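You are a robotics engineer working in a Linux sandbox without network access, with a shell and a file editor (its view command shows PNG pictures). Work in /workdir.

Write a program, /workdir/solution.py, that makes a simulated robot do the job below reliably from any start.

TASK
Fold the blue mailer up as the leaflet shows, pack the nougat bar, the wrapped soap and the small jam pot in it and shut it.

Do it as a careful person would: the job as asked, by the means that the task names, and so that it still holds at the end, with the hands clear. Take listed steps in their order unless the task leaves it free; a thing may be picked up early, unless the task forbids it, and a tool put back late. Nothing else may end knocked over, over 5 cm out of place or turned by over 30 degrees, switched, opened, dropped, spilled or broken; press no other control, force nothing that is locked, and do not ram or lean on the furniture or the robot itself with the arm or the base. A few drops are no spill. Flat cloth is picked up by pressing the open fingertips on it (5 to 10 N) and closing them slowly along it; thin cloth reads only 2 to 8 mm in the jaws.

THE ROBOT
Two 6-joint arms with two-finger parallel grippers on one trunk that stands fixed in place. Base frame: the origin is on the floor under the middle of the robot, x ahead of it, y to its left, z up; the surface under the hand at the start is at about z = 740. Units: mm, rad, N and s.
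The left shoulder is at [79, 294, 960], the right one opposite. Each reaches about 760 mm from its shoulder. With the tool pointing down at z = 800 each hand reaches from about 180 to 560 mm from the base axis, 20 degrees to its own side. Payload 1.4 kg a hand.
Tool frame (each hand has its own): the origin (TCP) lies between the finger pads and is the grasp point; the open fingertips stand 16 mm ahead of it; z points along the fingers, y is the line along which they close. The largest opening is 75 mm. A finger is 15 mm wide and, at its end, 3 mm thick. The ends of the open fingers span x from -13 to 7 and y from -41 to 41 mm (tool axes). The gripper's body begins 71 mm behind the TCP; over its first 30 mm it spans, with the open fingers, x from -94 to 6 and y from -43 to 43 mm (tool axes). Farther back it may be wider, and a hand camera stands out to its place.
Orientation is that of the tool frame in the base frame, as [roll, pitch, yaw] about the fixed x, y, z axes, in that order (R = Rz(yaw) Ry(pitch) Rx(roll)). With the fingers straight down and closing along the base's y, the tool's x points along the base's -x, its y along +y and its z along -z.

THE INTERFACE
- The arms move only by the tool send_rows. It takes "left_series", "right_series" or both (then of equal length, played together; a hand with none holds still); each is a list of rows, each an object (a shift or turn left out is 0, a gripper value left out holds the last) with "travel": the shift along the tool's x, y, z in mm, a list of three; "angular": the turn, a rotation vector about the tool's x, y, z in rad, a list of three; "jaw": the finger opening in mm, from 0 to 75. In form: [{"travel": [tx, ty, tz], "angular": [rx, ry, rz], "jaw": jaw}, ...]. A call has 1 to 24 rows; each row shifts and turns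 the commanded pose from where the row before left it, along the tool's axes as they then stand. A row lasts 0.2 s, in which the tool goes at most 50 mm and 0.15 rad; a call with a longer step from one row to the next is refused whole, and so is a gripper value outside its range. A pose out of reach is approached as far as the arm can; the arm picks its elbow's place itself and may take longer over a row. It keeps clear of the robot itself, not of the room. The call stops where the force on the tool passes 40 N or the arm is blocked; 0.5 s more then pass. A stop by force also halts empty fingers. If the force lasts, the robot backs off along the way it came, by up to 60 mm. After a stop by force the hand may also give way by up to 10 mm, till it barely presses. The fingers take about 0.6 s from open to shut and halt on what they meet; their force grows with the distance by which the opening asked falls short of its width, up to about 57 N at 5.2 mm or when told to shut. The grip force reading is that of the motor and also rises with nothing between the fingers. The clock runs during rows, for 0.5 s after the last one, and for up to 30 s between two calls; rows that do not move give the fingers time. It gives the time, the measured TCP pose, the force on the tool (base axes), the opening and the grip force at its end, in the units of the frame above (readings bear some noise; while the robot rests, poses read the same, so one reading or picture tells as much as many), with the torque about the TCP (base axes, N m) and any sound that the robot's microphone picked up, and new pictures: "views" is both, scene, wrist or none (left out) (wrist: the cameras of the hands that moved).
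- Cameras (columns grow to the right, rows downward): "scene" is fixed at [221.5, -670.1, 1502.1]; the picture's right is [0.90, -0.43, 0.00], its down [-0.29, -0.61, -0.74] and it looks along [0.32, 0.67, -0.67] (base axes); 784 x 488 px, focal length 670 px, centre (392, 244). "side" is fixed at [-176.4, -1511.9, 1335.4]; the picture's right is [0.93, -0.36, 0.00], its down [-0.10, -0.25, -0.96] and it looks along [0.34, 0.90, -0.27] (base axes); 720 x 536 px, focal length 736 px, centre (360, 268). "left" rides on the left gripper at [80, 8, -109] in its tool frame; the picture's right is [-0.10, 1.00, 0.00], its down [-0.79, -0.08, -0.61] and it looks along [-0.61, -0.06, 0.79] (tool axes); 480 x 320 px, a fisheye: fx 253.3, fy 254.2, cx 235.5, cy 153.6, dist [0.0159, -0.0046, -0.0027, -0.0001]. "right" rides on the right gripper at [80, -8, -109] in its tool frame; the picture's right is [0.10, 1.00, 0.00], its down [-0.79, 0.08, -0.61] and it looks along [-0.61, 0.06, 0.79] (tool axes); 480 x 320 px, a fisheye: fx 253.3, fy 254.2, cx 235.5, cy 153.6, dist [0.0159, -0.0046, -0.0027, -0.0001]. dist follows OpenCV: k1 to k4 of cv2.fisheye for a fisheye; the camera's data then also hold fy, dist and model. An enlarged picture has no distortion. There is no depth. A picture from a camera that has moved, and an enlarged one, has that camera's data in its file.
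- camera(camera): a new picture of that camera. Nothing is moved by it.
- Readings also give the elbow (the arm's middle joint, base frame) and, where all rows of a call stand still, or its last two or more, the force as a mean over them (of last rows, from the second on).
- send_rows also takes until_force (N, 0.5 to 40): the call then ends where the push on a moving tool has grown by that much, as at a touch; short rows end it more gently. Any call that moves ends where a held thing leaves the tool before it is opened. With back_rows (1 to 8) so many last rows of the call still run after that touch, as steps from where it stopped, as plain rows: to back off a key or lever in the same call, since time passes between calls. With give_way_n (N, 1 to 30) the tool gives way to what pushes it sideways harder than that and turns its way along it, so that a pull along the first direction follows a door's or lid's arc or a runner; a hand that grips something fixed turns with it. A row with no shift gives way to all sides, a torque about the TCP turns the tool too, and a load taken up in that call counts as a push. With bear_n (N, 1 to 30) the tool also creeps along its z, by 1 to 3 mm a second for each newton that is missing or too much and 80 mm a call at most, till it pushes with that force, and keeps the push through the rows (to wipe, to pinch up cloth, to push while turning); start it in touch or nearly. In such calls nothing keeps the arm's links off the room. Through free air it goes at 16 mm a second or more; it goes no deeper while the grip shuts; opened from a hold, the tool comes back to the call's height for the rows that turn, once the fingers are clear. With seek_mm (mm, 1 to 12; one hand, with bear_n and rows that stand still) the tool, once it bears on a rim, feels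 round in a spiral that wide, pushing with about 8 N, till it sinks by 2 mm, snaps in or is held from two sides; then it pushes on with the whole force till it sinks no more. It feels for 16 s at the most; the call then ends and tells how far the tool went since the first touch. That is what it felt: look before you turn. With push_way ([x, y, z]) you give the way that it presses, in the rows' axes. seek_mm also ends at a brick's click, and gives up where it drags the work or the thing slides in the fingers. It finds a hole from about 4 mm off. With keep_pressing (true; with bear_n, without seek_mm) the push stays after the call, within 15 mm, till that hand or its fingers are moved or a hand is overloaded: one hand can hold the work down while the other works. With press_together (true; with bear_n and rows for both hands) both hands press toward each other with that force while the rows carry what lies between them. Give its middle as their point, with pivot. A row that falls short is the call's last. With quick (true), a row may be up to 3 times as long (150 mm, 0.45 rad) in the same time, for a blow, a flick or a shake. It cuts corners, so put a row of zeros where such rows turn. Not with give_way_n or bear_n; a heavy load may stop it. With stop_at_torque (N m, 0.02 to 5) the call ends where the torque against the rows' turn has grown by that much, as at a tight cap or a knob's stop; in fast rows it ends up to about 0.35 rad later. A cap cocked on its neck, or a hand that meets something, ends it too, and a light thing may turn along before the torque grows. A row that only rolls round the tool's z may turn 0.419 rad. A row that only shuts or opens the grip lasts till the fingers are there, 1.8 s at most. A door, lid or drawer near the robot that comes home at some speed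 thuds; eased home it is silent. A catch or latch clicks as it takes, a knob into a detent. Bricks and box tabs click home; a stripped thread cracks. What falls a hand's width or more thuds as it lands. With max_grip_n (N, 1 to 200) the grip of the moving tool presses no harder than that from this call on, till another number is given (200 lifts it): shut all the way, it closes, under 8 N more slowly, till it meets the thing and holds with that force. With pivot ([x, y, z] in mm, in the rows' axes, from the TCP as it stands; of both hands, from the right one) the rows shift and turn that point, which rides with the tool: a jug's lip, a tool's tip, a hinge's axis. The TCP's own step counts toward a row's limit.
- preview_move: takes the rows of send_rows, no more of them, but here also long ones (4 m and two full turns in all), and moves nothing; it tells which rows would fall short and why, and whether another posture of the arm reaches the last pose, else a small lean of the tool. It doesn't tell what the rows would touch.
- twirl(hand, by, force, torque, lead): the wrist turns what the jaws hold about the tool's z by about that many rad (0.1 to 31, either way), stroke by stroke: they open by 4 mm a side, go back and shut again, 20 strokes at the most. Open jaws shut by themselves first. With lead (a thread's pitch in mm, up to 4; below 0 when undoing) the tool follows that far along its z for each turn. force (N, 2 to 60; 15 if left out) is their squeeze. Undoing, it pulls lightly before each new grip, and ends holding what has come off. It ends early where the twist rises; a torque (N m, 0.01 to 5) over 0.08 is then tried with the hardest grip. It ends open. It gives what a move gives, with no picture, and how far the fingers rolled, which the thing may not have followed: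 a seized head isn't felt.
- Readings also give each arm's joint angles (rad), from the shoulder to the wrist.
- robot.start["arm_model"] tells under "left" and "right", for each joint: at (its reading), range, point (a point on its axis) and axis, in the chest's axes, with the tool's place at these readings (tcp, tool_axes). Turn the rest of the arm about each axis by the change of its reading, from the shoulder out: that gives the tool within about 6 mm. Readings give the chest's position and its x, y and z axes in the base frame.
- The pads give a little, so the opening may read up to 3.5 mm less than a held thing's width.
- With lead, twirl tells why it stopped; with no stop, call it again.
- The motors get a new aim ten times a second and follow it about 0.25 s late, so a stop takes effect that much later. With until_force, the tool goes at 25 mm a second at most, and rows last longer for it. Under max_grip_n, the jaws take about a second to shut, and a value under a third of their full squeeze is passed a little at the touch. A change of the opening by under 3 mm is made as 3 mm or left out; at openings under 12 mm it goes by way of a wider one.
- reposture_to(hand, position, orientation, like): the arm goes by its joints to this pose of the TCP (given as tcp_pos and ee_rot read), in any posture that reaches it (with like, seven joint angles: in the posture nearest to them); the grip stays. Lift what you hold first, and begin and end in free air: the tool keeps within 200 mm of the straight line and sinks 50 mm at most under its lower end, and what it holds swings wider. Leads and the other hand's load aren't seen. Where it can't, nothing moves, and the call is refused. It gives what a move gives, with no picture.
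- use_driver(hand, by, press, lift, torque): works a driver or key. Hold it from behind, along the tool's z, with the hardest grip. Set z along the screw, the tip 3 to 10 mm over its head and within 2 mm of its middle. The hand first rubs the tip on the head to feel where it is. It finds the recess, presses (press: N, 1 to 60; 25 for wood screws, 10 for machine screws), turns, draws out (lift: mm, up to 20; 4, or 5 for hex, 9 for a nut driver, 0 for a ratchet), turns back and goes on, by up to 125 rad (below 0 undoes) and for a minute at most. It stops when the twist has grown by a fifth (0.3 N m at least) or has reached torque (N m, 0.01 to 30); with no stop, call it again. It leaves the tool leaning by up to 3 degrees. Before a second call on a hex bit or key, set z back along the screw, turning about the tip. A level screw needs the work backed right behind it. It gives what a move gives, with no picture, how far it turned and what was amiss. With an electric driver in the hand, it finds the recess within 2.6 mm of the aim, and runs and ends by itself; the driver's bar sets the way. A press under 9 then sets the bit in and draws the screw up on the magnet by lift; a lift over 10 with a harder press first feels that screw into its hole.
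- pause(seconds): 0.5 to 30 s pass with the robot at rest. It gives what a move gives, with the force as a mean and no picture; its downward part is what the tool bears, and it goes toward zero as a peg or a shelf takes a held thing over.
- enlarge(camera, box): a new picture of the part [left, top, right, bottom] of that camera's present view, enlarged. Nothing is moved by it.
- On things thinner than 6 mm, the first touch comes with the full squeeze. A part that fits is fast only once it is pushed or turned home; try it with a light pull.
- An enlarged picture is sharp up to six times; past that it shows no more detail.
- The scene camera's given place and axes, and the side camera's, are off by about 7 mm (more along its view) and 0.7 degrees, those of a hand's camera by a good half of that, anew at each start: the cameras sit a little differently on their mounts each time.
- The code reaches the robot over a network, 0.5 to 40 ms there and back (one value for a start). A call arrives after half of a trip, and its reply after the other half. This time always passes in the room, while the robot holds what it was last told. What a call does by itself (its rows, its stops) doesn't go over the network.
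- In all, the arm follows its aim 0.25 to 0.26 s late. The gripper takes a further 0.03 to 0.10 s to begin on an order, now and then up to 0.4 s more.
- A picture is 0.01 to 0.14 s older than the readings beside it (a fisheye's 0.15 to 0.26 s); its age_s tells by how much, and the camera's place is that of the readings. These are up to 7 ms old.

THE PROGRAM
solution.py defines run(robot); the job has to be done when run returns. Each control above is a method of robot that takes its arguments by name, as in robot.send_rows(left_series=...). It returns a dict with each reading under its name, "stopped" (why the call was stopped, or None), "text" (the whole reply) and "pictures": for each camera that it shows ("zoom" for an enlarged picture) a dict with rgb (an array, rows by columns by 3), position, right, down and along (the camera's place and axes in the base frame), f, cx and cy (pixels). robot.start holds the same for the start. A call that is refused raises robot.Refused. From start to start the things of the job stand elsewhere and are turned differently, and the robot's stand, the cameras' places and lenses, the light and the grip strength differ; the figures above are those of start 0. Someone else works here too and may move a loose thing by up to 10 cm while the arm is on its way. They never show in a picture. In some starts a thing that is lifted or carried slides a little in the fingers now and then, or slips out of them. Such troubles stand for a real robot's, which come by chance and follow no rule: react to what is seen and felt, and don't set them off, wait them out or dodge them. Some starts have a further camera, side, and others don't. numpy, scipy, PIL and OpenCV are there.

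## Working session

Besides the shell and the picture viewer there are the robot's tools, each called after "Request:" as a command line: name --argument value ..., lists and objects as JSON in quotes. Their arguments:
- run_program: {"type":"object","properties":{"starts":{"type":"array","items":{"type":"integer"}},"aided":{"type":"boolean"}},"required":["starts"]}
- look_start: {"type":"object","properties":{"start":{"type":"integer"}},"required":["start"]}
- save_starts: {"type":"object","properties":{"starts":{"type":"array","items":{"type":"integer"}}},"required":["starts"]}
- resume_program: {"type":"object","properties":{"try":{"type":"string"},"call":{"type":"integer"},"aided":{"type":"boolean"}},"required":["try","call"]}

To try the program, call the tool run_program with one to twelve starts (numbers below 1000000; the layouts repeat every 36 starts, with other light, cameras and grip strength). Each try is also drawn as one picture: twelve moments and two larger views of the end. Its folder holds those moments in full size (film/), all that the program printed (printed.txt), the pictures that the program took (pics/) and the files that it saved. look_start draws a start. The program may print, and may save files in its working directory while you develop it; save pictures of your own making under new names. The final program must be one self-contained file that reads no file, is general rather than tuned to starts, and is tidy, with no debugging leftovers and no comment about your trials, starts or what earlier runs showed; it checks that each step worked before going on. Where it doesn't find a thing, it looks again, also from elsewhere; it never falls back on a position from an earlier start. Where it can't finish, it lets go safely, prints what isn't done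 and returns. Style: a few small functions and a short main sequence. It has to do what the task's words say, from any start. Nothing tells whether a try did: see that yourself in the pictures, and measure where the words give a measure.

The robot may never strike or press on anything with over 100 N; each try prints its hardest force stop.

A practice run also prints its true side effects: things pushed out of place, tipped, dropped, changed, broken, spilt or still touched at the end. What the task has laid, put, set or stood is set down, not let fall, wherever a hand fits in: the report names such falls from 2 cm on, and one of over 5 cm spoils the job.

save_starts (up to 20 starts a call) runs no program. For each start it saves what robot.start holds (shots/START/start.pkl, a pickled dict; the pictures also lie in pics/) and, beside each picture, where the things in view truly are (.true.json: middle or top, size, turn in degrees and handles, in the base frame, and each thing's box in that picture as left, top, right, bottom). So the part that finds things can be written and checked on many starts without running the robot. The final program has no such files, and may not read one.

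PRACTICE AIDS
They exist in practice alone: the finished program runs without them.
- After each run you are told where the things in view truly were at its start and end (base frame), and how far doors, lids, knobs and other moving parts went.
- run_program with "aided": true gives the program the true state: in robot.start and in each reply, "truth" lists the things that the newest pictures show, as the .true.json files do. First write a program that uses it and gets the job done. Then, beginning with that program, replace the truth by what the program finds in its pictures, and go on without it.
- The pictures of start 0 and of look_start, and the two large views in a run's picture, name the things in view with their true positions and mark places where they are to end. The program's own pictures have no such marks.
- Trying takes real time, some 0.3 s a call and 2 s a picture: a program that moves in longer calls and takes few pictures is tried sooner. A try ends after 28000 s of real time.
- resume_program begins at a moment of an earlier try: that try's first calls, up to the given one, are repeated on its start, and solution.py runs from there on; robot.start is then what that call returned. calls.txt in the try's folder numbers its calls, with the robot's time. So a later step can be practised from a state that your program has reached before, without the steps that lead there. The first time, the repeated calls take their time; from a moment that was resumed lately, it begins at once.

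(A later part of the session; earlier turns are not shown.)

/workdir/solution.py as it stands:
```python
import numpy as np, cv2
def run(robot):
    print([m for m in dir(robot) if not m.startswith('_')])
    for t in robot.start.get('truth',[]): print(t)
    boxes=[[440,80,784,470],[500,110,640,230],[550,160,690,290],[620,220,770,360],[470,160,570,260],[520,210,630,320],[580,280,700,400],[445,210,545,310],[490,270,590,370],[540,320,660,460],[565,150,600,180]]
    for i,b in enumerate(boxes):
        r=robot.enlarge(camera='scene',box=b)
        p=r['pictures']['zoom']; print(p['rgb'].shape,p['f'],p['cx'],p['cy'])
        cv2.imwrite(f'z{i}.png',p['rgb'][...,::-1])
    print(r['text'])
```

Request:
run_program --starts '[0]' --aided true

```text
start 0: the program ran to its end; ended at 0 s after 11 calls; force stops 0; side effects: none; picture: runs/003_start0/film.png
truly, at the start (base frame, mm): blue mailer middle [346.0, -114.0, 741.0], turned -109.0 degrees; nougat bar middle [480.0, 195.0, 748.0], turned 162.0 degrees; blue mailer inside top [350.0, -116.0, 743.0], turned -109.0 degrees; wrapped soap middle [369.0, 214.0, 750.0], turned 94.0 degrees; small jam pot middle [298.0, 192.0, 755.0], turned 128.0 degrees; blue mailer front wall middle [264.0, -86.0, 741.0], turned to 0.0 degrees (shut 90.0, open 0.0); blue mailer left front ear middle [302.0, 22.0, 741.0], turned to -0.0 degrees (shut 90.0, open 0.0); blue mailer right front ear middle [228.0, -195.0, 741.0], turned to -0.0 degrees (shut 90.0, open 0.0); blue mailer back wall middle [429.0, -143.0, 741.0], turned to -0.0 degrees (shut 90.0, open 0.0); blue mailer left outer wall middle [386.0, 3.0, 741.0], turned to -0.0 degrees (shut 90.0, open 0.0); blue mailer right outer wall middle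 [306.0, -232.0, 741.0], turned to -0.0 degrees (shut 90.0, open 0.0); blue mailer left wall top middle [397.0, 35.0, 741.0], turned to 0.0 degrees (shut 90.0, open 0.0); blue mailer right wall top middle [295.0, -264.0, 741.0], turned to 0.0 degrees (shut 90.0, open 0.0); blue mailer left back ear middle [464.0, -34.0, 741.0], turned to 0.0 degrees (shut 90.0, open 0.0); blue mailer right back ear middle [390.0, -251.0, 741.0], turned to 0.0 degrees (shut 90.0, open 0.0); blue mailer left inner wall middle [408.0, 66.0, 741.0], turned to 0.0 degrees (shut 90.0, open 0.0)
truly, at the end (base frame, mm): blue mailer middle [346.0, -114.0, 741.0], turned -109.0 degrees; nougat bar middle [480.0, 195.0, 748.0], turned 162.0 degrees; blue mailer inside top [350.0, -116.0, 743.0], turned -109.0 degrees; wrapped soap middle [369.0, 214.0, 750.0], turned 94.0 degrees; small jam pot middle [298.0, 192.0, 755.0], turned 128.0 degrees; blue mailer front wall middle [264.0, -86.0, 741.0], turned to 0.0 degrees (shut 90.0, open 0.0); blue mailer left front ear middle [302.0, 22.0, 741.0], turned to -0.0 degrees (shut 90.0, open 0.0); blue mailer right front ear middle [228.0, -195.0, 741.0], turned to -0.0 degrees (shut 90.0, open 0.0); blue mailer back wall middle [429.0, -143.0, 741.0], turned to -0.0 degrees (shut 90.0, open 0.0); blue mailer left outer wall middle [386.0, 3.0, 741.0], turned to -0.0 degrees (shut 90.0, open 0.0); blue mailer right outer wall middle [306.0, -232.0, 741.0], turned to -0.0 degrees (shut 90.0, open 0.0); blue mailer left wall top middle [397.0, 35.0, 741.0], turned to 0.0 degrees (shut 90.0, open 0.0); blue mailer right wall top middle [295.0, -264.0, 741.0], turned to 0.0 degrees (shut 90.0, open 0.0); blue mailer left back ear middle [464.0, -34.0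, 741.0], turned to 0.0 degrees (shut 90.0, open 0.0); blue mailer right back ear middle [390.0, -251.0, 741.0], turned to 0.0 degrees (shut 90.0, open 0.0); blue mailer left inner wall middle [408.0, 66.0, 741.0], turned to 0.0 degrees (shut 90.0, open 0.0)
truly, parts that move: blue mailer front wall turns from 90 (shut) to 0 (open) degrees: 0 at the start, 0 to 0 on the way, 0 at the end; blue mailer left front ear turns from 90 (shut) to 0 (open) degrees: -0 at the start, -0 to -0 on the way, -0 at the end; blue mailer right front ear turns from 90 (shut) to 0 (open) degrees: -0 at the start, -0 to -0 on the way, -0 at the end; blue mailer back wall turns from 90 (shut) to 0 (open) degrees: -0 at the start, -0 to -0 on the way, -0 at the end; blue mailer left outer wall turns from 90 (shut) to 0 (open) degrees: -0 at the start, -0 to -0 on the way, -0 at the end; blue mailer right outer wall turns from 90 (shut) to 0 (open) degrees: -0 at the start, -0 to -0 on the way, -0 at the end; blue mailer left wall top turns from 90 (shut) to 0 (open) degrees: 0 at the start, 0 to 0 on the way, 0 at the end; blue mailer right wall top turns from 90 (shut) to 0 (open) degrees: 0 at the start, 0 to 0 on the way, 0 at the end
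.0, 0.0]}
{'name': 'blue mailer left front ear', 'centre': [302.0, 22.0, 741.0], 'handles': [[312.0, 39.0, 741.0]], 'moves': 'turns', 'axis': [0.95, -0.33, 0.0], 'pivot': [292.0, -1.0, 741.0], 'now': -0.0, 'shut_open': [90.0, 0.0]}
{'name': 'blue mailer right front ear', 'centre': [228.0, -195.0, 741.0], 'handles': [[225.0, -215.0, 741.0]], 'moves': 'turns', 'axis': [-0.95, 0.33, 0.0], 'pivot': [234.0, -171.0, 741.0], 'now': -0.0, 'shut_open': [90.0, 0.0]}
{'name': 'blue mailer back wall', 'centre': [429.0, -143.0, 741.0], 'moves': 'turns', 'axis': [-0.33, -0.95, 0.0], 'pivot': [400.0, -133.0, 741.0], 'now': -0.0, 'shut_open': [90.0, 0.0]}
{'name': 'blue mailer left outer wall', 'centre': [386.0, 3.0, 741.0], 'moves': 'turns', 'axis': [0.95, -0.33, 0.0], 'pivot': [376.0, -26.0, 741.0], 'now': -0.0, 'shut_open': [90.0, 0.0]}
{'name': 'blue mailer right outer wall', 'centre': [306.0, -232.0, 741.0], 'moves': 'turns', 'axis': [-0.95, 0.33, 0.0], 'pivot': [316.0, -203.0, 741.0], 'now': -0.0, 'shut_open': [90.0, 0.0]}
{'name': 'blue mailer left wall top', 'centre': [397.0, 35.0, 741.0], 'moves': 'turns', 'axis': [0.95, -0.33, 0.0], 'pivot': [396.0, 31.0, 741.0], 'now': 0.0, 'shut_open': [90.0, 0.0]}
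{'name': 'blue mailer right wall top', 'centre': [295.0, -264.0, 741.0], 'moves': 'turns', 'axis': [-0.95, 0.33, 0.0], 'pivot': [296.0, -260.0, 741.0], 'now': 0.0, 'shut_open': [90.0, 0.0]}
{'name': 'blue mailer left back ear', 'centre': [464.0, -34.0, 741.0], 'handles': [[467.0, -14.0, 741.0]], 'moves': 'turns', 'axis': [0.95, -0.33, 0.0], 'pivot': [458.0, -58.0, 741.0], 'now': 0.0, 'shut_open': [90.0, 0.0]}
{'name': 'blue mailer right back ear', 'centre': [390.0, -251.0, 741.0], 'handles': [[380.0, -268.0, 741.0]], 'moves': 'turns', 'axis': [-0.95, 0.33, 0.0], 'pivot': [400.0, -228.0, 741.0], 'now': 0.0, 'shut_open': [90.0, 0.0]}
{'name': 'blue mailer left inner wall', 'centre': [408.0, 66.0, 741.0], 'handles': [[415.0, 87.0, 741.0]], 'moves': 'turns', 'axis': [0.95, -0.33, 0.0], 'pivot': [398.0, 38.0, 741.0], 'now': 0.0, 'shut_open': [90.0, 0.0]}
(488, 784, 3) 838.8 293.5 205.2
(488, 784, 3) 2726.2 -331.9 544.9
(488, 784, 3) 2516.5 -463.9 315.3
(488, 784, 3) 2336.8 -582.4 83.7
(488, 784, 3) 3271.5 -232.6 409.9
(488, 784, 3) 2974.1 -419.9 150.8
(488, 784, 3) 2726.2 -616.5 -146.4
(488, 784, 3) 3271.5 -110.6 165.9
(488, 784, 3) 3271.5 -330.2 -126.9
(488, 784, 3) 2336.8 -333.0 -264.9
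(488, 784, 3) 10726.2 -2656.0 1508.0
16.00 times; it has an f, cx and cy of its own
```

```bash
cd /workdir; ls -R runs/003_start0 | head -60; head -c 1500 runs/003_start0/printed.txt; cat runs/003_start0/calls.txt; python3 -c "
import cv2,numpy as np,glob
fs=[ (glob.glob(f'runs/003_start0/z{i}.png')+glob.glob(f'z{i}.png'))[0] for i in range(1,11)]
ims=[cv2.imread(f)[:,130:654] for f in fs]
cv2.imwrite('tmp/a.png',np.vstack([np.hstack(ims[i:i+3]) for i in range(0,9,3)]))
"
```

```text
runs/003_start0:
calls.txt
film
film.png
pics
printed.txt
solution.py
z0.png
z1.png
z10.png
z2.png
z3.png
z4.png
z5.png
z6.png
z7.png
z8.png
z9.png

runs/003_start0/film:
00_0s.png
01_0s.png
02_0s.png
03_0s.png
04_0s.png
05_0s.png
06_0s.png
07_0s.png
08_0s.png
09_0s.png
10_0s.png
11_0s.png

runs/003_start0/pics:
000_left.json
000_left.png
000_right.json
000_right.png
000_scene.json
000_scene.png
000_side.json
000_side.png
001_zoom.json
001_zoom.png
002_zoom.json
002_zoom.png
003_zoom.json
003_zoom.png
004_zoom.json
004_zoom.png
005_zoom.json
005_zoom.png
006_zoom.json
006_zoom.png
007_zoom.json
007_zoom.png
008_zoom.json
008_zoom.png
009_zoom.json
009_zoom.png
['Refused', 'start']
{'name': 'blue mailer', 'centre': [346.0, -114.0, 741.0], 'size': [186.0, 113.0, 3.0], 'yaw': -109.0, 'tilt': 0, 'foot_top_z': [740.0, 743.0]}
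{'name': 'nougat bar', 'centre': [480.0, 195.0, 748.0], 'size': [85.0, 30.0, 17.0], 'yaw': 162.0, 'tilt': 0, 'foot_top_z': [740.0, 757.0]}
{'name': 'blue mailer inside', 'top': [350.0, -116.0, 743.0], 'size': [142.0, 86.0], 'yaw': -109.0}
{'name': 'wrapped soap', 'centre': [369.0, 214.0, 750.0], 'size': [58.0, 40.0, 20.0], 'yaw': 94.0, 'tilt': 0, 'foot_top_z': [740.0, 760.0]}
{'name': 'small jam pot', 'centre': [298.0, 192.0, 755.0], 'size': [45.0, 45.0, 30.0], 'yaw': 128.0, 'tilt': 0, 'foot_top_z': [740.0, 770.0]}
{'name': 'blue mailer front wall', 'centre': [264.0, -86.0, 741.0], 'moves': 'turns', 'axis': [0.33, 0.95, 0.0], 'pivot': [293.0, -96.0, 741.0], 'now': 0.0, 'shut_open': [90.0, 0.0]}
{'name': 'blue mailer left front ear', 'centre': [302.0, 22.0, 741.0], 'handles': [[312.0, 39.0, 741.0]], 'moves': 'turns', 'axis': [0.95, -0.33, 0.0], 'pivot': [292.0, -1.0, 741.0], 'now': -0.0, 'shut_open': [90.0, 0.0]}
{'name': 'blue mailer right front ear', 'centre': [228.0, -195.0, 741.0], 'handles': [[225.0, -215.0, 741.0]], 'moves': 'turns', 'axis': [-0.95, 0.33, 0.0], 'pivot': [234.0, -171.0, 741.0], 'now': -0.0, 'shut_open': [90.0, 0.0]}
{'name': 'blue mailer back wall', 'centre': [429.0, -143.0, 741.0], 'moves': 'turns', 'axis': [-0.33, -0.95, 0.0], 'pivot': [400.0, -133.0, 741.0], 'now': -0.0, 'shut_open': [90.0, 1 0.1 s enlarge
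2 0.1 s enlarge
3 0.1 s enlarge
4 0.2 s enlarge
5 0.2 s enlarge
6 0.3 s enlarge
7 0.3 s enlarge
8 0.3 s enlarge
9 0.4 s enlarge
10 0.4 s enlarge
11 0.5 s enlarge
```

View /workdir/tmp/a.png

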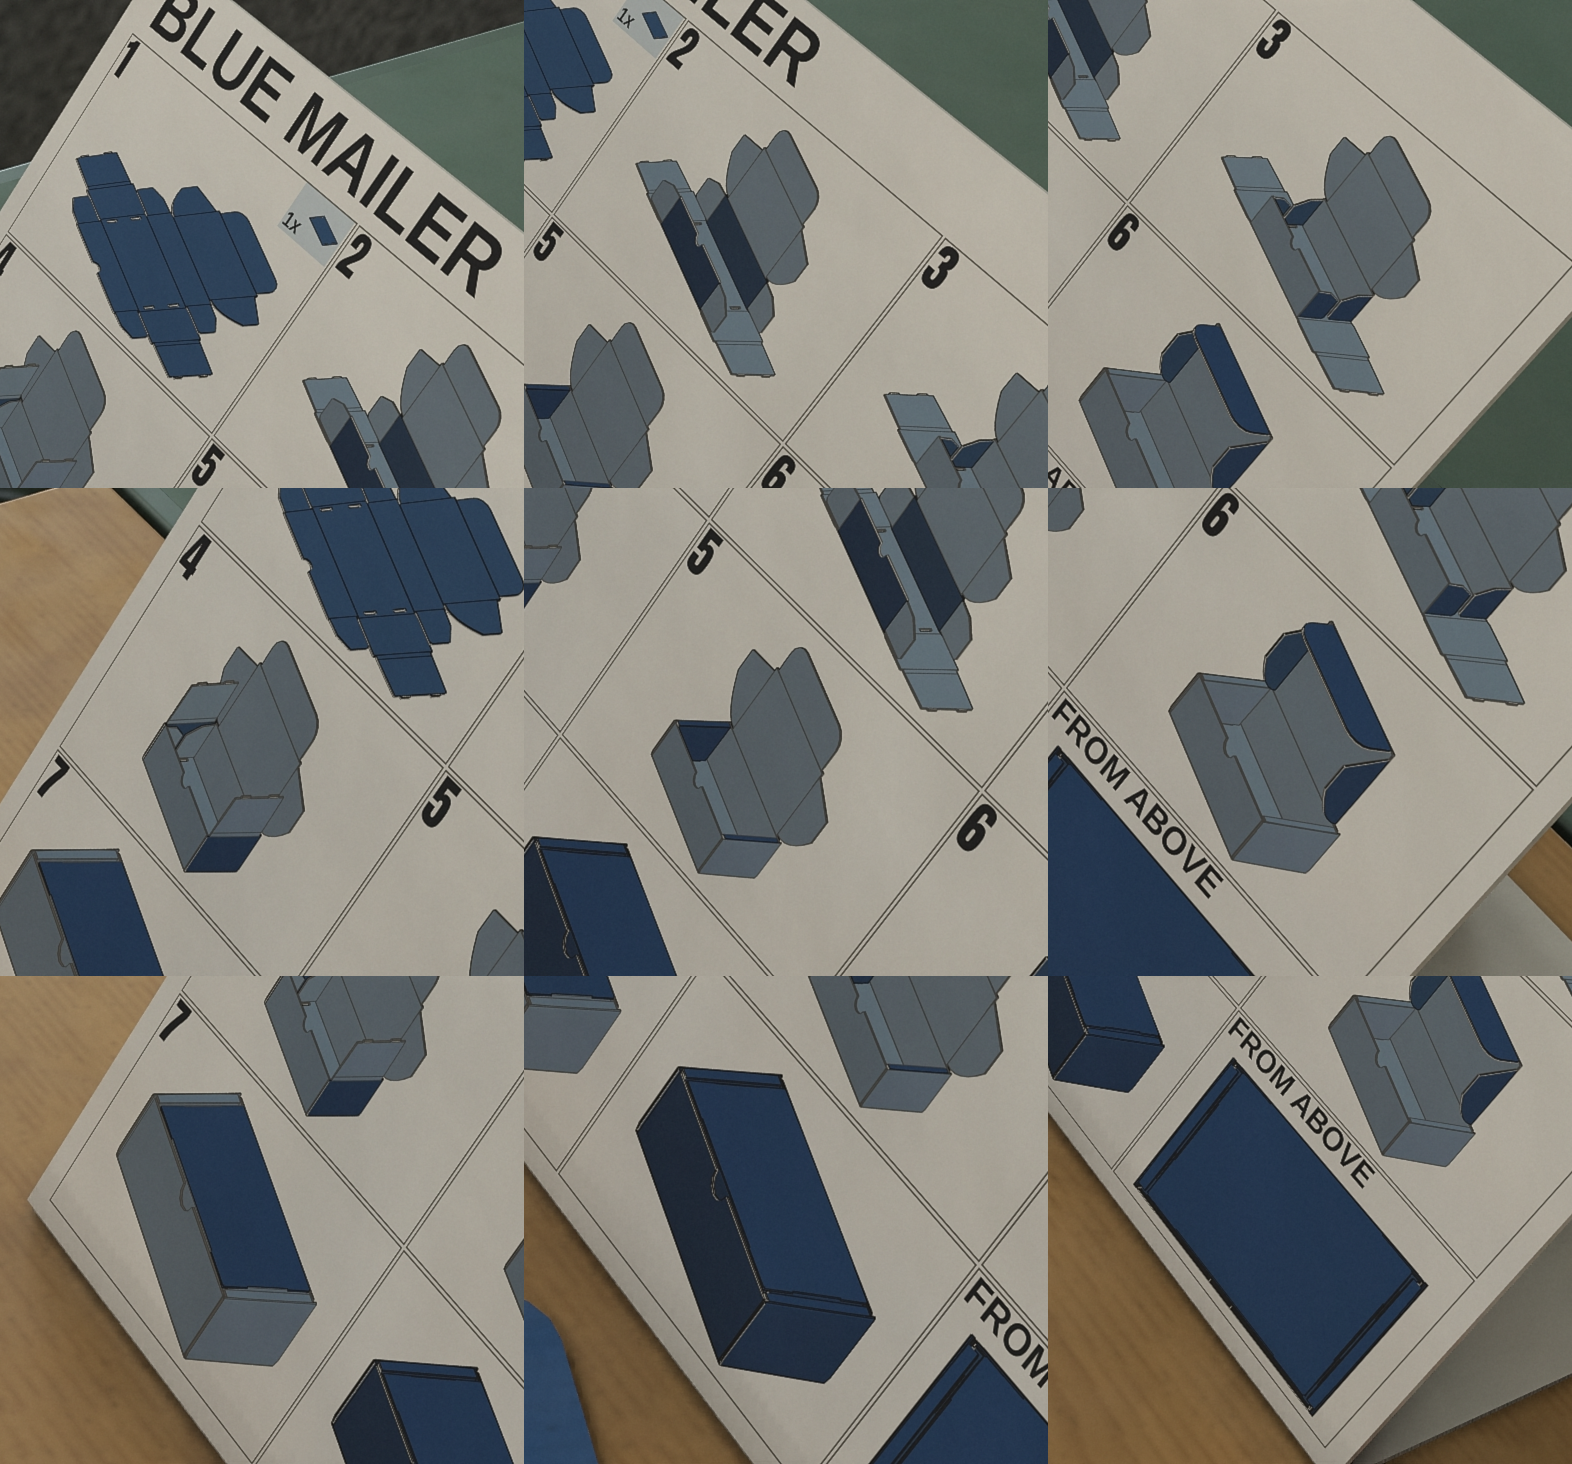

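```bash
cd /workdir; python3 -m pip list 2>/dev/null | head -40; which gcc g++ cc clang; cat > tmp/geo.py <<'E'
import json,os,numpy as np,collections,pickle
A=collections.defaultdict(list)
for s in range(36):
    T={}
    for c in ['scene','left','right','side']:
        f=f'shots/{s}/pics/000_{c}.true.json'
        if os.path.exists(f):
            for t in json.load(open(f))['things']: T[t['name']]=t
    m=T['blue mailer']; c=np.array(m['centre'])
    if 'blue mailer left outer wall' in T and 'blue mailer right outer wall' in T:
        d=np.array(T['blue mailer left outer wall']['centre'])-T['blue mailer right outer wall']['centre']
        a=np.arctan2(d[1],d[0])-np.pi/2
    else: continue
    R=np.array([[np.cos(a),-np.sin(a),0],[np.sin(a),np.cos(a),0],[0,0,1]])
    for n,t in T.items():
        if 'mailer' in n:
            for k in('centre','pivot','top'):
                if k in t: A[n,k].append(R.T@(np.array(t[k])-c))
            if 'handles' in t: A[n,'h'].append(R.T@(np.array(t['handles'][0])-c))
for k,v in A.items(): print(k,len(v),np.round(np.mean(v,0),1))
for s in range(0,36,4):
    d=pickle.load(open(f'shots/{s}/start.pkl','rb'))
    print(s,d['left_tcp_pos'],d['right_tcp_pos'],d['chest position'],{c:(p['rgb'].shape[:2],p['f']) for c,p in d['pictures'].items()}, d['pictures']['scene']['position'])
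E
python3 tmp/geo.py
```

```text
('blue mailer', 'centre') 36 [0. 0. 0.]
('blue mailer inside', 'top') 36 [4.1 0.  2. ]
('blue mailer front wall', 'centre') 36 [-86.7  -0.    0. ]
('blue mailer front wall', 'pivot') 36 [-56.5   0.    0. ]
('blue mailer left front ear', 'centre') 36 [-85.7 114.9   0. ]
('blue mailer left front ear', 'pivot') 36 [-87.7  89.8   0. ]
('blue mailer left front ear', 'h') 36 [-81.7 134.4   0. ]
('blue mailer right front ear', 'centre') 35 [ -85.7 -114.9    0. ]
('blue mailer right front ear', 'pivot') 35 [-87.7 -89.9   0. ]
('blue mailer right front ear', 'h') 35 [ -81.8 -134.4    0. ]
('blue mailer back wall', 'centre') 35 [87.2 -0.   0. ]
('blue mailer back wall', 'pivot') 35 [56.5  0.   0. ]
('blue mailer left outer wall', 'centre') 36 [  0.  123.9   0. ]
('blue mailer left outer wall', 'pivot') 36 [ 0.  93.2  0. ]
('blue mailer right outer wall', 'centre') 36 [   0. -124.    0.]
('blue mailer right outer wall', 'pivot') 36 [  0.  -93.4   0. ]
('blue mailer left wall top', 'centre') 36 [  0.  157.9   0. ]
('blue mailer left wall top', 'pivot') 36 [1.000e-01 1.543e+02 0.000e+00]
('blue mailer right wall top', 'centre') 32 [-1.000e-01 -1.579e+02  0.000e+00]
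('blue mailer right wall top', 'pivot') 32 [-1.000e-01 -1.542e+02  0.000e+00]
('blue mailer left back ear', 'centre') 32 [ 85.6 114.9   0. ]
('blue mailer left back ear', 'pivot') 32 [87.8 89.9  0. ]
('blue mailer left back ear', 'h') 32 [ 81.7 134.4   0. ]
('blue mailer right back ear', 'centre') 24 [  85.8 -114.9    0. ]
('blue mailer right back ear', 'pivot') 24 [ 87.7 -89.8   0. ]
('blue mailer right back ear', 'h') 24 [  81.8 -134.4    0. ]
('blue mailer left inner wall', 'centre') 31 [  0.  191.2   0. ]
('blue mailer left inner wall', 'pivot') 31 [1.000e-01 1.611e+02 0.000e+00]
('blue mailer left inner wall', 'h') 31 [1.000e-01 2.133e+02 0.000e+00]
('blue mailer right inner wall', 'centre') 16 [-1.000e-01 -1.911e+02  1.000e-01]
('blue mailer right inner wall', 'pivot') 16 [-0.000e+00 -1.611e+02  1.000e-01]
('blue mailer right inner wall', 'h') 16 [-0.000e+00 -2.134e+02  1.000e-01]
('blue mailer lid', 'centre') 4 [1.726e+02 1.000e-01 0.000e+00]
('blue mailer lid', 'pivot') 4 [117.7   0.3   0. ]
('blue mailer left lid wing', 'centre') 7 [173.3 104.5   0. ]
('blue mailer left lid wing', 'pivot') 7 [170.9  82.    0. ]
('blue mailer left lid wing', 'h') 7 [184.8 126.1   0. ]
0 [338.8, 202.0, 977.8] [313.1, -112.8, 953.0] [-0.1, -0.1, 960.0] {'scene': ((488, 784), 670.4), 'right': ((320, 480), 253.3), 'left': ((320, 480), 253.3), 'side': ((536, 720), 736.3)} [ 221.5 -670.1 1502.1]
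4 [300.6, 393.8, 951.0] [297.6, -259.6, 1018.5] [0.0, -0.1, 960.0] {'scene': ((488, 784), 670.4), 'right': ((320, 480), 253.3), 'left': ((320, 480), 253.3), 'side': ((536, 720), 647.9)} [ -70.1 -659.5 1536.7]
8 [341.3, 506.8, 952.8] [299.6, -147.9, 991.2] [-0.2, -0.0, 960.0] {'scene': ((488, 784), 670.4), 'right': ((320, 480), 253.3), 'left': ((320, 480), 253.3), 'side': ((536, 720), 658.7)} [ 193.7  588.2 1662.3]
12 [294.4, 157.3, 1000.6] [309.5, -125.0, 983.1] [-0.0, -0.1, 960.0] {'scene': ((488, 784), 645.4), 'right': ((320, 480), 253.3), 'left': ((320, 480), 253.3), 'side': ((536, 720), 662.7)} [ 290.2 -738.4 1368.5]
16 [344.9, 195.1, 953.8] [314.5, -113.5, 982.1] [-0.1, -0.1, 960.0] {'scene': ((488, 784), 670.4), 'right': ((320, 480), 253.3), 'left': ((320, 480), 253.3), 'side': ((536, 720), 736.3)} [ 220.7 -751.7 1444.8]
20 [321.9, 92.6, 952.5] [354.0, -174.8, 952.7] [0.0, -0.1, 959.9] {'scene': ((488, 784), 439.0), 'right': ((320, 480), 253.3), 'left': ((320, 480), 253.3), 'side': ((536, 720), 629.4)} [ 845.5 -386.3 1616.3]
24 [295.2, 405.8, 983.5] [318.7, -232.4, 995.4] [0.0, -0.2, 960.1] {'scene': ((488, 784), 451.2), 'right': ((320, 480), 253.3), 'left': ((320, 480), 253.3), 'side': ((536, 720), 736.3)} [ 140.7  476.  1610.1]
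28 [315.1, 112.9, 973.7] [329.6, -218.0, 952.9] [0.1, -0.0, 960.0] {'scene': ((488, 784), 670.4), 'right': ((320, 480), 253.3), 'left': ((320, 480), 253.3), 'side': ((536, 720), 736.3)} [ 337.8 -789.5 1449.2]
32 [295.2, 156.5, 1002.7] [262.1, -78.6, 989.1] [-0.1, -0.1, 960.1] {'scene': ((488, 784), 670.4), 'right': ((320, 480), 253.3), 'left': ((320, 480), 253.3), 'side': ((536, 720), 736.3)} [ 197.2 -781.5 1340.8]which: no gcc in (/usr/local/sbin:/usr/local/bin:/usr/sbin:/usr/bin:/sbin:/bin)
which: no g++ in (/usr/local/sbin:/usr/local/bin:/usr/sbin:/usr/bin:/sbin:/bin)
which: no cc in (/usr/local/sbin:/usr/local/bin:/usr/sbin:/usr/bin:/sbin:/bin)
which: no clang in (/usr/local/sbin:/usr/local/bin:/usr/sbin:/usr/bin:/sbin:/bin)
```

View /workdir/tmp/m1.png

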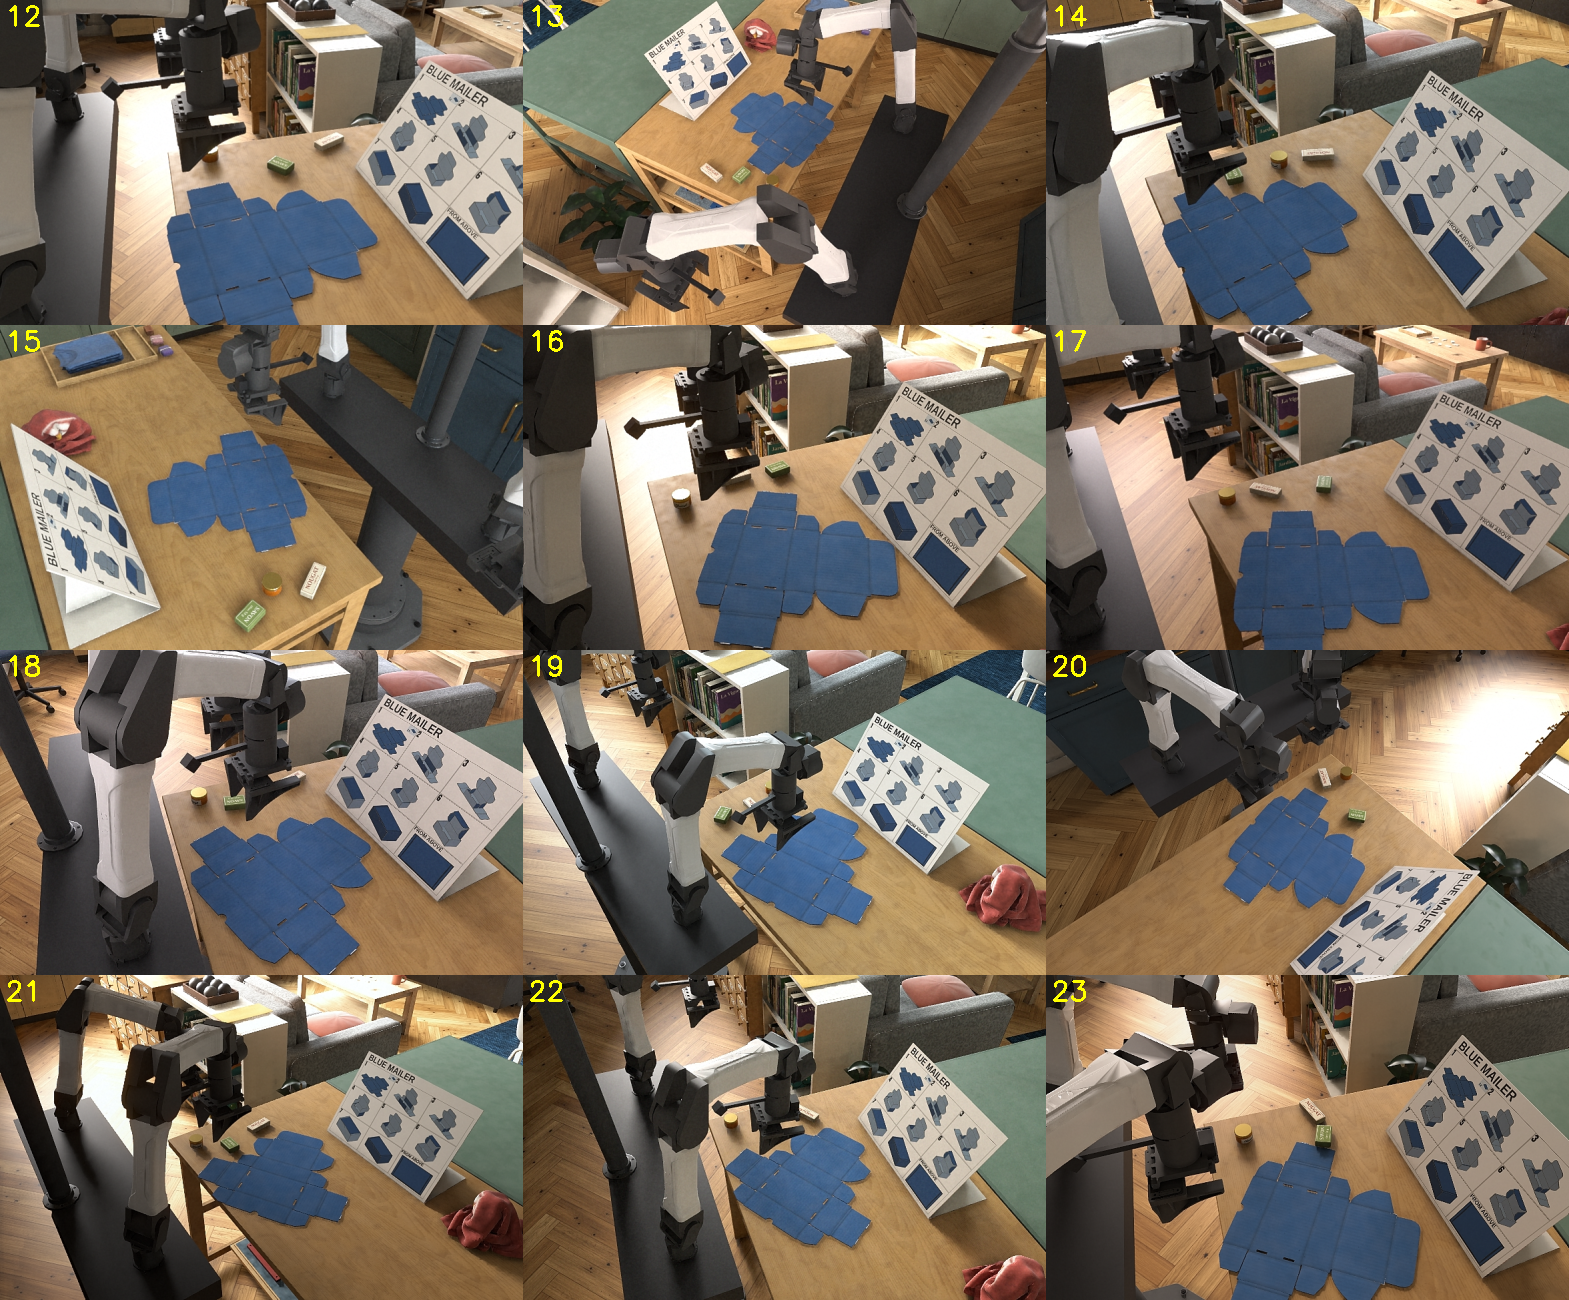

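```bash
cd /workdir; mkdir -p dev; python3 -c "
import sys,numpy,scipy,cv2,PIL;print(sys.version,numpy.__version__,scipy.__version__,cv2.__version__)
for m in ['matplotlib','mujoco','numba','skimage','sklearn','torch']:
    try: __import__(m); print(m,'yes')
    except Exception as e: print(m,'no')
"
cat > dev/base0.py <<'E'
import numpy as np, cv2, pickle, json
from scipy.spatial.transform import Rotation as Rot
np.set_printoptions(precision=1,suppress=True,linewidth=200)
def rv(v): return Rot.from_rotvec(v).as_matrix()
def logm(R): return Rot.from_matrix(R).as_rotvec()
def Rz(a): return rv([0,0,a])
def Ry(a): return rv([0,a,0])
def Rx(a): return rv([a,0,0])
DOWN=np.diag([-1.,1,-1])
D=np.radians
class Bot:
    def __init__(s,robot):
        s.r=robot; s.last=robot.start; s.log=[]
        s.cmd={h:s.pose(h) for h in('left','right')}
    def pose(s,h): return np.array(s.last[h+'_tcp_pos'],float),Rot.from_euler('xyz',s.last[h+'_ee_rot']).as_matrix()
    def rows(s,h,p,R,n,jaw):
        p0,R0=s.cmd[h]; w=logm(R0.T@R); out=[]; pa,Ra=p0,R0
        for i in range(1,n+1):
            pb=p0+(p-p0)*i/n; Rb=R0@rv(w*i/n)
            row={'travel':(Ra.T@(pb-pa)).tolist(),'angular':logm(Ra.T@Rb).tolist()}
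            if jaw is not None: row['jaw']=float(jaw)
            out.append(row); pa,Ra=pb,Rb
        return out
    def go(s,h,p=None,R=None,jaw=None,step=40,turn=.14,**kw):
        p0,R0=s.cmd[h]; p=p0 if p is None else np.array(p,float); R=R0 if R is None else R
        n=max(1,int(np.ceil(max(np.linalg.norm(p-p0)/step,np.linalg.norm(logm(R0.T@R))/turn))))
        rows=s.rows(h,p,R,n,jaw)
        for i in range(0,n,24):
            s.last=s.r.send_rows(**{h+'_series':rows[i:i+24]},**kw)
            if s.last['stopped']: break
        s.cmd[h]=(p,R)
        pm,Rm=s.pose(h)
        print(h,'t',s.last['clock'],'cmd',p,'err',pm-p,'rot',np.degrees(logm(Rm@R.T)),'F',s.last[h+'_contact_force'],'q',s.last[h+'_joint angles'],s.last['stopped'])
        return s.last
    def zoom(s,cam,P,half,name=None):
        c=s.r.start['pictures'][cam]; d=np.array(P)-c['position']; z=d@c['along']
        u=c['cx']+c['f']*(d@c['right'])/z; v=c['cy']+c['f']*(d@c['down'])/z; k=half*c['f']/z
        H,W=c['rgb'].shape[:2]
        r=s.r.enlarge(camera=cam,box=[max(0,int(u-k*W/H)),max(0,int(v-k)),min(W,int(u+k*W/H)),min(H,int(v+k))])
        if name: cv2.imwrite(name+'.png',r['pictures']['zoom']['rgb'][...,::-1])
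        return r['pictures']['zoom']
E
cat dev/base0.py - > solution.py <<'E'
def run(robot):
    b=Bot(robot); pics={}
    r=robot.preview_move(right_series=[{'travel':[-100,0,0]},{'travel':[-600,0,0]}]); print(r)
    b.go('left',[300,350,980],DOWN)
    for i in range(3):
        b.go('right',[350,-115,1000],DOWN); b.go('right',[400,-115,950],DOWN)
    b.go('right'); b.go('right')
    print(b.last['text'])
    k=0
    for jaw in (75,0):
        for yaw in (0,-45,-90,45,90):
            b.go('right',[380,-200,900],Rz(D(yaw))@DOWN,jaw=jaw); b.go('right')
            p,R=b.pose('right')
            for cam in('side','scene'):
                pics[cam,jaw,yaw]=(b.zoom(cam,p+[0,0,50],110,f'g_{cam}_{jaw}_{yaw}'),p,R)
        pics['w',jaw]=(robot.camera(camera='right')['pictures']['right'],p,R)
        r=robot.enlarge(camera='right',box=[120,80,360,240]); pics['wz',jaw]=(r['pictures']['zoom'],p,R)
        print(r['text'])
    b.go('right',[250,-400,1000],DOWN,jaw=75)
    for i,P in enumerate([(300,-50),(420,-50),(540,-110),(260,-180),(380,-220),(500,-240),(400,50),(300,-280)]):
        pics['blank',i]=(b.zoom('scene',[*P,741],75),None,None)
    pickle.dump(pics,open('pics.pkl','wb'))
E
```

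```text
3.13.15 (main, Aug  5 2026, 12:25:43) [GCC 15.3.0] 2.3.5 1.16.1 4.12.0
matplotlib no
mujoco yes
numba no
skimage no
sklearn no
torch no
```

Request:
run_program --starts '[0]'

```text
start 0: the program ran to its end; ended at 42 s after 63 calls; force stops 0; side effects: none; picture: runs/004_start0/film.png
truly, at the start (base frame, mm): blue mailer middle [346.0, -114.0, 741.0], turned -109.0 degrees; nougat bar middle [480.0, 195.0, 748.0], turned 162.0 degrees; blue mailer inside top [350.0, -116.0, 743.0], turned -109.0 degrees; wrapped soap middle [369.0, 214.0, 750.0], turned 94.0 degrees; small jam pot middle [298.0, 192.0, 755.0], turned 128.0 degrees; blue mailer front wall middle [264.0, -86.0, 741.0], turned to 0.0 degrees (shut 90.0, open 0.0); blue mailer left front ear middle [302.0, 22.0, 741.0], turned to -0.0 degrees (shut 90.0, open 0.0); blue mailer right front ear middle [228.0, -195.0, 741.0], turned to -0.0 degrees (shut 90.0, open 0.0); blue mailer back wall middle [429.0, -143.0, 741.0], turned to -0.0 degrees (shut 90.0, open 0.0); blue mailer left outer wall middle [386.0, 3.0, 741.0], turned to -0.0 degrees (shut 90.0, open 0.0); blue mailer right outer wall middle [306.0, -232.0, 741.0], turned to -0.0 degrees (shut 90.0, open 0.0); blue mailer left wall top middle [397.0, 35.0, 741.0], turned to 0.0 degrees (shut 90.0, open 0.0); blue mailer right wall top middle [295.0, -264.0, 741.0], turned to 0.0 degrees (shut 90.0, open 0.0); blue mailer left back ear middle [464.0, -34.0, 741.0], turned to 0.0 degrees (shut 90.0, open 0.0); blue mailer right back ear middle [390.0, -251.0, 741.0], turned to 0.0 degrees (shut 90.0, open 0.0); blue mailer left inner wall middle [408.0, 66.0, 741.0], turned to 0.0 degrees (shut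 90.0, open 0.0)
truly, at the end (base frame, mm): blue mailer middle [346.0, -114.0, 741.0], turned -109.0 degrees; nougat bar middle [480.0, 195.0, 748.0], turned 162.0 degrees; blue mailer inside top [350.0, -116.0, 743.0], turned -109.0 degrees; wrapped soap middle [369.0, 214.0, 750.0], turned 94.0 degrees; small jam pot middle [298.0, 192.0, 755.0], turned 128.0 degrees; blue mailer right inner wall middle [284.0, -295.0, 741.0], turned to 0.0 degrees (shut 90.0, open 0.0); blue mailer right wall top middle [295.0, -264.0, 741.0], turned to 0.0 degrees (shut 90.0, open 0.0); blue mailer right outer wall middle [306.0, -232.0, 741.0], turned to -0.0 degrees (shut 90.0, open 0.0); blue mailer right back ear middle [390.0, -251.0, 741.0], turned to 0.0 degrees (shut 90.0, open 0.0); blue mailer right front ear middle [228.0, -195.0, 741.0], turned to -0.0 degrees (shut 90.0, open 0.0); blue mailer right lid wing middle [476.0, -270.0, 741.0], turned to 0.0 degrees (shut 90.0, open 0.0); blue mailer left inner wall middle [408.0, 66.0, 741.0], turned to 0.0 degrees (shut 90.0, open 0.0); blue mailer left front ear middle [302.0, 22.0, 741.0], turned to -0.0 degrees (shut 90.0, open 0.0); blue mailer back wall middle [429.0, -143.0, 741.0], turned to -0.0 degrees (shut 90.0, open 0.0); blue mailer left wall top middle [397.0, 35.0, 741.0], turned to 0.0 degrees (shut 90.0, open 0.0); blue mailer front wall middle [264.0, -86.0, 741.0], turned to 0.0 degrees (shut 90.0, open 0.0)
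truly, parts that move: blue mailer front wall turns from 90 (shut) to 0 (open) degrees: 0 at the start, 0 to 0 on the way, 0 at the end; blue mailer left front ear turns from 90 (shut) to 0 (open) degrees: -0 at the start, -0 to -0 on the way, -0 at the end; blue mailer right front ear turns from 90 (shut) to 0 (open) degrees: -0 at the start, -0 to -0 on the way, -0 at the end; blue mailer back wall turns from 90 (shut) to 0 (open) degrees: -0 at the start, -0 to -0 on the way, -0 at the end; blue mailer left outer wall turns from 90 (shut) to 0 (open) degrees: -0 at the start, -0 to -0 on the way, -0 at the end; blue mailer right outer wall turns from 90 (shut) to 0 (open) degrees: -0 at the start, -0 to -0 on the way, -0 at the end; blue mailer left wall top turns from 90 (shut) to 0 (open) degrees: 0 at the start, 0 to 0 on the way, 0 at the end; blue mailer right wall top turns from 90 (shut) to 0 (open) degrees: 0 at the start, 0 to 0 on the way, 0 at the end
err [-0.6 -0.5 -0.9] rot [0.1 0.1 0.3] F [2.3, 0.8, 0.7] q [0.171, 0.248, 0.0, 1.873, 1.025, 1.569, 1.737] None
right t 19.4 cmd [ 380. -200.  900.] err [0.  0.2 0.3] rot [-0.   0.1 -0.2] F [3.5, 2.4, -0.4] q [0.358, 0.431, 0.0, 1.618, 1.094, 1.571, -0.426] None
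right t 20.1 cmd [ 380. -200.  900.] err [0.1 0.2 0.1] rot [-0.   0.1 -0.2] F [0.9, -0.5, 0.8] q [0.358, 0.431, 0.0, 1.618, 1.094, 1.571, -0.424] None
right t 21.9 cmd [ 380. -200.  900.] err [-0.1  0.6 -0.2] rot [ 0.   0.1 -0.3] F [4.9, 3.7, 0.2] q [0.424, 0.342, 0.0, 1.744, 1.056, 1.569, -1.141] None
right t 22.6 cmd [ 380. -200.  900.] err [-0.1  0.7 -0.4] rot [ 0.   0.1 -0.2] F [-0.1, -1.0, -0.2] q [0.424, 0.344, 0.0, 1.744, 1.056, 1.571, -1.143] None
1.78 times; it has an f, cx and cy of its own
right t 25.7 cmd [ 380. -200.  900.] err [-0.3  0.2 -0.2] rot [-0.  -0.   0.4] F [0.7, 0.5, -0.5] q [0.271, 0.438, 0.0, 1.609, 1.094, 1.571, 0.264] None
right t 26.4 cmd [ 380. -200.  900.] err [-0.3  0.3 -0.3] rot [-0.1 -0.   0.3] F [0.9, 0.8, -0.5] q [0.271, 0.438, 0.0, 1.609, 1.094, 1.573, 0.265] None
right t 28.2 cmd [ 380. -200.  900.] err [ 0.1  0.1 -0.3] rot [-0.1  0.1  0.3] F [0.4, -0.7, 1.3] q [0.195, 0.368, 0.0, 1.71, 1.065, 1.573, 0.974] None
right t 28.9 cmd [ 380. -200.  900.] err [ 0.2 -0.4 -0.5] rot [-0.1 -0.   0.2] F [-0.7, 0.4, -1.4] q [0.194, 0.368, 0.0, 1.709, 1.065, 1.573, 0.974] None
right t 30.9 cmd [ 380. -200.  900.] err [-0.6 -1.5 -1.2] rot [ 0.  -0.   0.3] F [3.8, 0.9, -0.1] q [0.169, 0.246, 0.0, 1.876, 1.021, 1.571, 1.735] None
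right t 31.6 cmd [ 380. -200.  900.] err [-0.7 -1.1 -1.2] rot [-0.1 -0.1  0. ] F [2.4, 0.6, 1.2] q [0.171, 0.243, 0.0, 1.878, 1.019, 1.573, 1.742] None
right t 35.6 cmd [ 380. -200.  900.] err [ 0.1 -0.1  0.2] rot [ 0.   0.1 -0.2] F [5.8, 1.4, 1.0] q [0.356, 0.431, 0.0, 1.618, 1.096, 1.569, -0.426] None
right t 36.3 cmd [ 380. -200.  900.] err [-0.2  0.1 -0.1] rot [ 0.   0.3 -0.2] F [3.0, 0.5, 0.5] q [0.356, 0.431, 0.0, 1.618, 1.096, 1.569, -0.426] None
right t 38.1 cmd [ 380. -200.  900.] err [-0.4 -0.2 -1.4] rot [-0.2  0.3 -0.3] F [3.3, 0.7, 0.5] q [0.424, 0.347, 0.0, 1.742, 1.059, 1.573, -1.141] None
right t 38.8 cmd [ 380. -200.  900.] err [-0.5 -0.2 -1.5] rot [-0.3  0.3 -0.3] F [2.0, 1.1, -0.8] q [0.424, 0.347, 0.0, 1.742, 1.059, 1.573, -1.141] None
1.78 times; it has an f, cx and cy of its own
right t 41.9 cmd [ 250. -400. 1000.] err [ 1.5  2.  -2.7] rot [-0.1 -0.2 -0.1] F [0.1, 0.1, -2.1] q [-0.394, -0.066, 0.0, 1.82, 1.384, 1.571, -0.394] None
```

```bash
cd /workdir; head -c 3800 runs/004_start0/printed.txt; python3 -c "
import mujoco; print(mujoco.__version__)
import cv2,numpy as np
ims=[cv2.resize(cv2.imread(f'runs/004_start0/g_side_{j}_{y}.png')[:,120:600],(400,447)) for j in (75,0) for y in (0,-45,-90,90)]
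cv2.imwrite('tmp/a.png',np.vstack([np.hstack(ims[i:i+4]) for i in (0,4)]))
"
```

```text
{'stopped': None, 'text': 'right hand would fall short: row 2 (row 2: joint 4 at its end (1 is at the shoulder); short by 579.0 mm and 0.0 rad; no clear posture reaches the last pose from here)', 'right hand would fall short': 'row 2 (row 2: joint 4 at its end (1 is at the shoulder); short by 579.0 mm and 0.0 rad; no clear posture reaches the last pose from here)', 'pictures': {}}
left t 1.4 cmd [300. 350. 980.] err [1.  0.4 0.6] rot [0.2 0.1 0. ] F [3.2, 0.6, 1.4] q [-0.173, 0.068, 0.0, 1.754, 1.323, 1.574, -0.173] None
right t 2.3 cmd [ 350. -115. 1000.] err [-1.9 -2.3 -0.9] rot [-0.   0.2 -0.1] F [-5.4, -3.2, -2.4] q [0.503, 0.433, 0.0, 1.22, 1.492, 1.569, 0.503] None
right t 3.2 cmd [ 400. -115.  950.] err [-2.7  0.1  0.8] rot [-0.1  0.4 -0.1] F [-6.0, -3.1, -2.2] q [0.452, 0.621, 0.0, 1.126, 1.401, 1.569, 0.452] None
right t 4.2 cmd [ 350. -115. 1000.] err [-1.2  1.9  0. ] rot [0.1 0.1 0.3] F [2.3, 0.7, 1.4] q [0.511, 0.443, 0.0, 1.201, 1.497, 1.569, 0.506] None
right t 5.1 cmd [ 400. -115.  950.] err [-3.  -1.3  0.3] rot [-0.1  0.3 -0.1] F [-6.3, -4.3, -2.7] q [0.449, 0.616, 0.0, 1.138, 1.395, 1.569, 0.45] None
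right t 6.0 cmd [ 350. -115. 1000.] err [ 0.5 -1.2 -0.5] rot [0.  0.2 0.2] F [-1.4, -1.0, -3.7] q [0.503, 0.445, 0.0, 1.199, 1.499, 1.569, 0.499] None
right t 6.9 cmd [ 400. -115.  950.] err [-2.3  0.2  2. ] rot [-0.1  0.4 -0.1] F [-7.3, -3.7, -2.6] q [0.452, 0.625, 0.0, 1.115, 1.408, 1.569, 0.452] None
right t 7.6 cmd [ 400. -115.  950.] err [-2.1  0.3  2. ] rot [-0.1  0.3 -0.1] F [-4.0, -2.0, -0.9] q [0.452, 0.625, 0.0, 1.115, 1.408, 1.571, 0.454] None
right t 8.4 cmd [ 400. -115.  950.] err [-2.1  0.3  2. ] rot [-0.1  0.3 -0.1] F [-3.1, -0.9, -0.9] q [0.452, 0.625, 0.0, 1.115, 1.408, 1.571, 0.454] None
clock: 8.4
left_tcp_pos: [300.7, 351.1, 980.3]
left_ee_rot: [3.138, -0.004, -3.14]
left_contact_force: [1.7, -0.1, 0.3]
left_mean force: [1.69, 0.39, 0.49]
left_wrist_torque: [0.03, 0.02, 0.01]
left_grip_width: 74.9
left_gripper_force: 0.0
left_joint angles: [-0.175, 0.068, 0.0, 1.756, 1.323, 1.574, -0.173]
left_elbow: [97.0, 307.1, 1222.8]
right_tcp_pos: [397.9, -114.7, 952.0]
right_ee_rot: [-3.14, -0.005, 3.14]
right_contact_force: [-3.1, -0.9, -0.9]
right_mean force: [-3.13, -1.71, -0.53]
right_wrist_torque: [-0.04, 0.04, -0.02]
right_grip_width: 74.9
right_gripper_force: 0.2
right_joint angles: [0.452, 0.625, 0.0, 1.115, 1.408, 1.571, 0.454]
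right_elbow: [217.3, -224.1, 1174.1]
right joints allow a turn about the tool's z of: [1.571, -2.618]
chest position: [-0.1, -0.1, 960.0]
chest axes: [[1.0, 0.0, 0.0], [0.0, 1.0, 0.0], [0.0, 0.0, 1.0]]
right t 9.5 cmd [ 380. -200.  900.] err [-0.2  2.4  0.1] rot [-0.2  0.2 -0.1] F [1.7, 1.4, 1.7] q [0.276, 0.445, 0.0, 1.6, 1.101, 1.573, 0.278] None
right t 10.2 cmd [ 380. -200.  900.] err [-0.5  2.4  0.5] rot [-0.2  0.2 -0.1] F [2.9, 0.5, 0.3] q [0.276, 0.443, 0.0, 1.6, 1.101, 1.574, 0.278] None
right t 12.1 cmd [ 380. -200.  900.] err [-0.2  1.  -0.3] rot [-0.1 -0.   0.2] F [-5.4, -1.6, -1.0] q [0.197, 0.367, 0.0, 1.71, 1.065, 1.573, 0.981] None
right t 12.8 cmd [ 380. -200.  900.] err [0.3 0.7 0. ] rot [-0.1  0.1  0.1] F [-2.0, 0.6, -0.9] q [0.195, 0.368, 0.0, 1.707, 1.066, 1.573, 0.979] None
right t 14.7 cmd [ 380. -200.  900.] err [-0.3 -0.5 -0.7] rot [-0.   0.1  0.3] F [4.3, 0.8, 0.3] q [0.171, 0.248, 0.0, 1.871, 1.025, 1.569, 1.737] None
right t 15.4 cmd [ 380. -200.  900.] err [-0.6 -0.5 -0.9] rot [0.1 0.1 0.3] F [2.3, 0.8, 0.7] q [0.171, 0.248, 0.0, 1.873, 1.025, 1.569, 1.737] None
right t 19.4 cmd [ 380. -200.  900.] err [0.  0.2 0.3] rot [-0.   0.1 -0.2] F [3.5, 2.4, -0.4] q [0.358, 0.431, 0.0, 1.618, 1.094, 1.571, -0.426] None
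right t 20.1 cmd [ 380. -200.  900.] err [0.1 0.2 0.1] rot [-0.   0.1 -0.2] F [0.9, -0.5, 0.8] q [0.358, 0.431, 0.0, 1.618, 1.094, 1.571, -03.10.0
```

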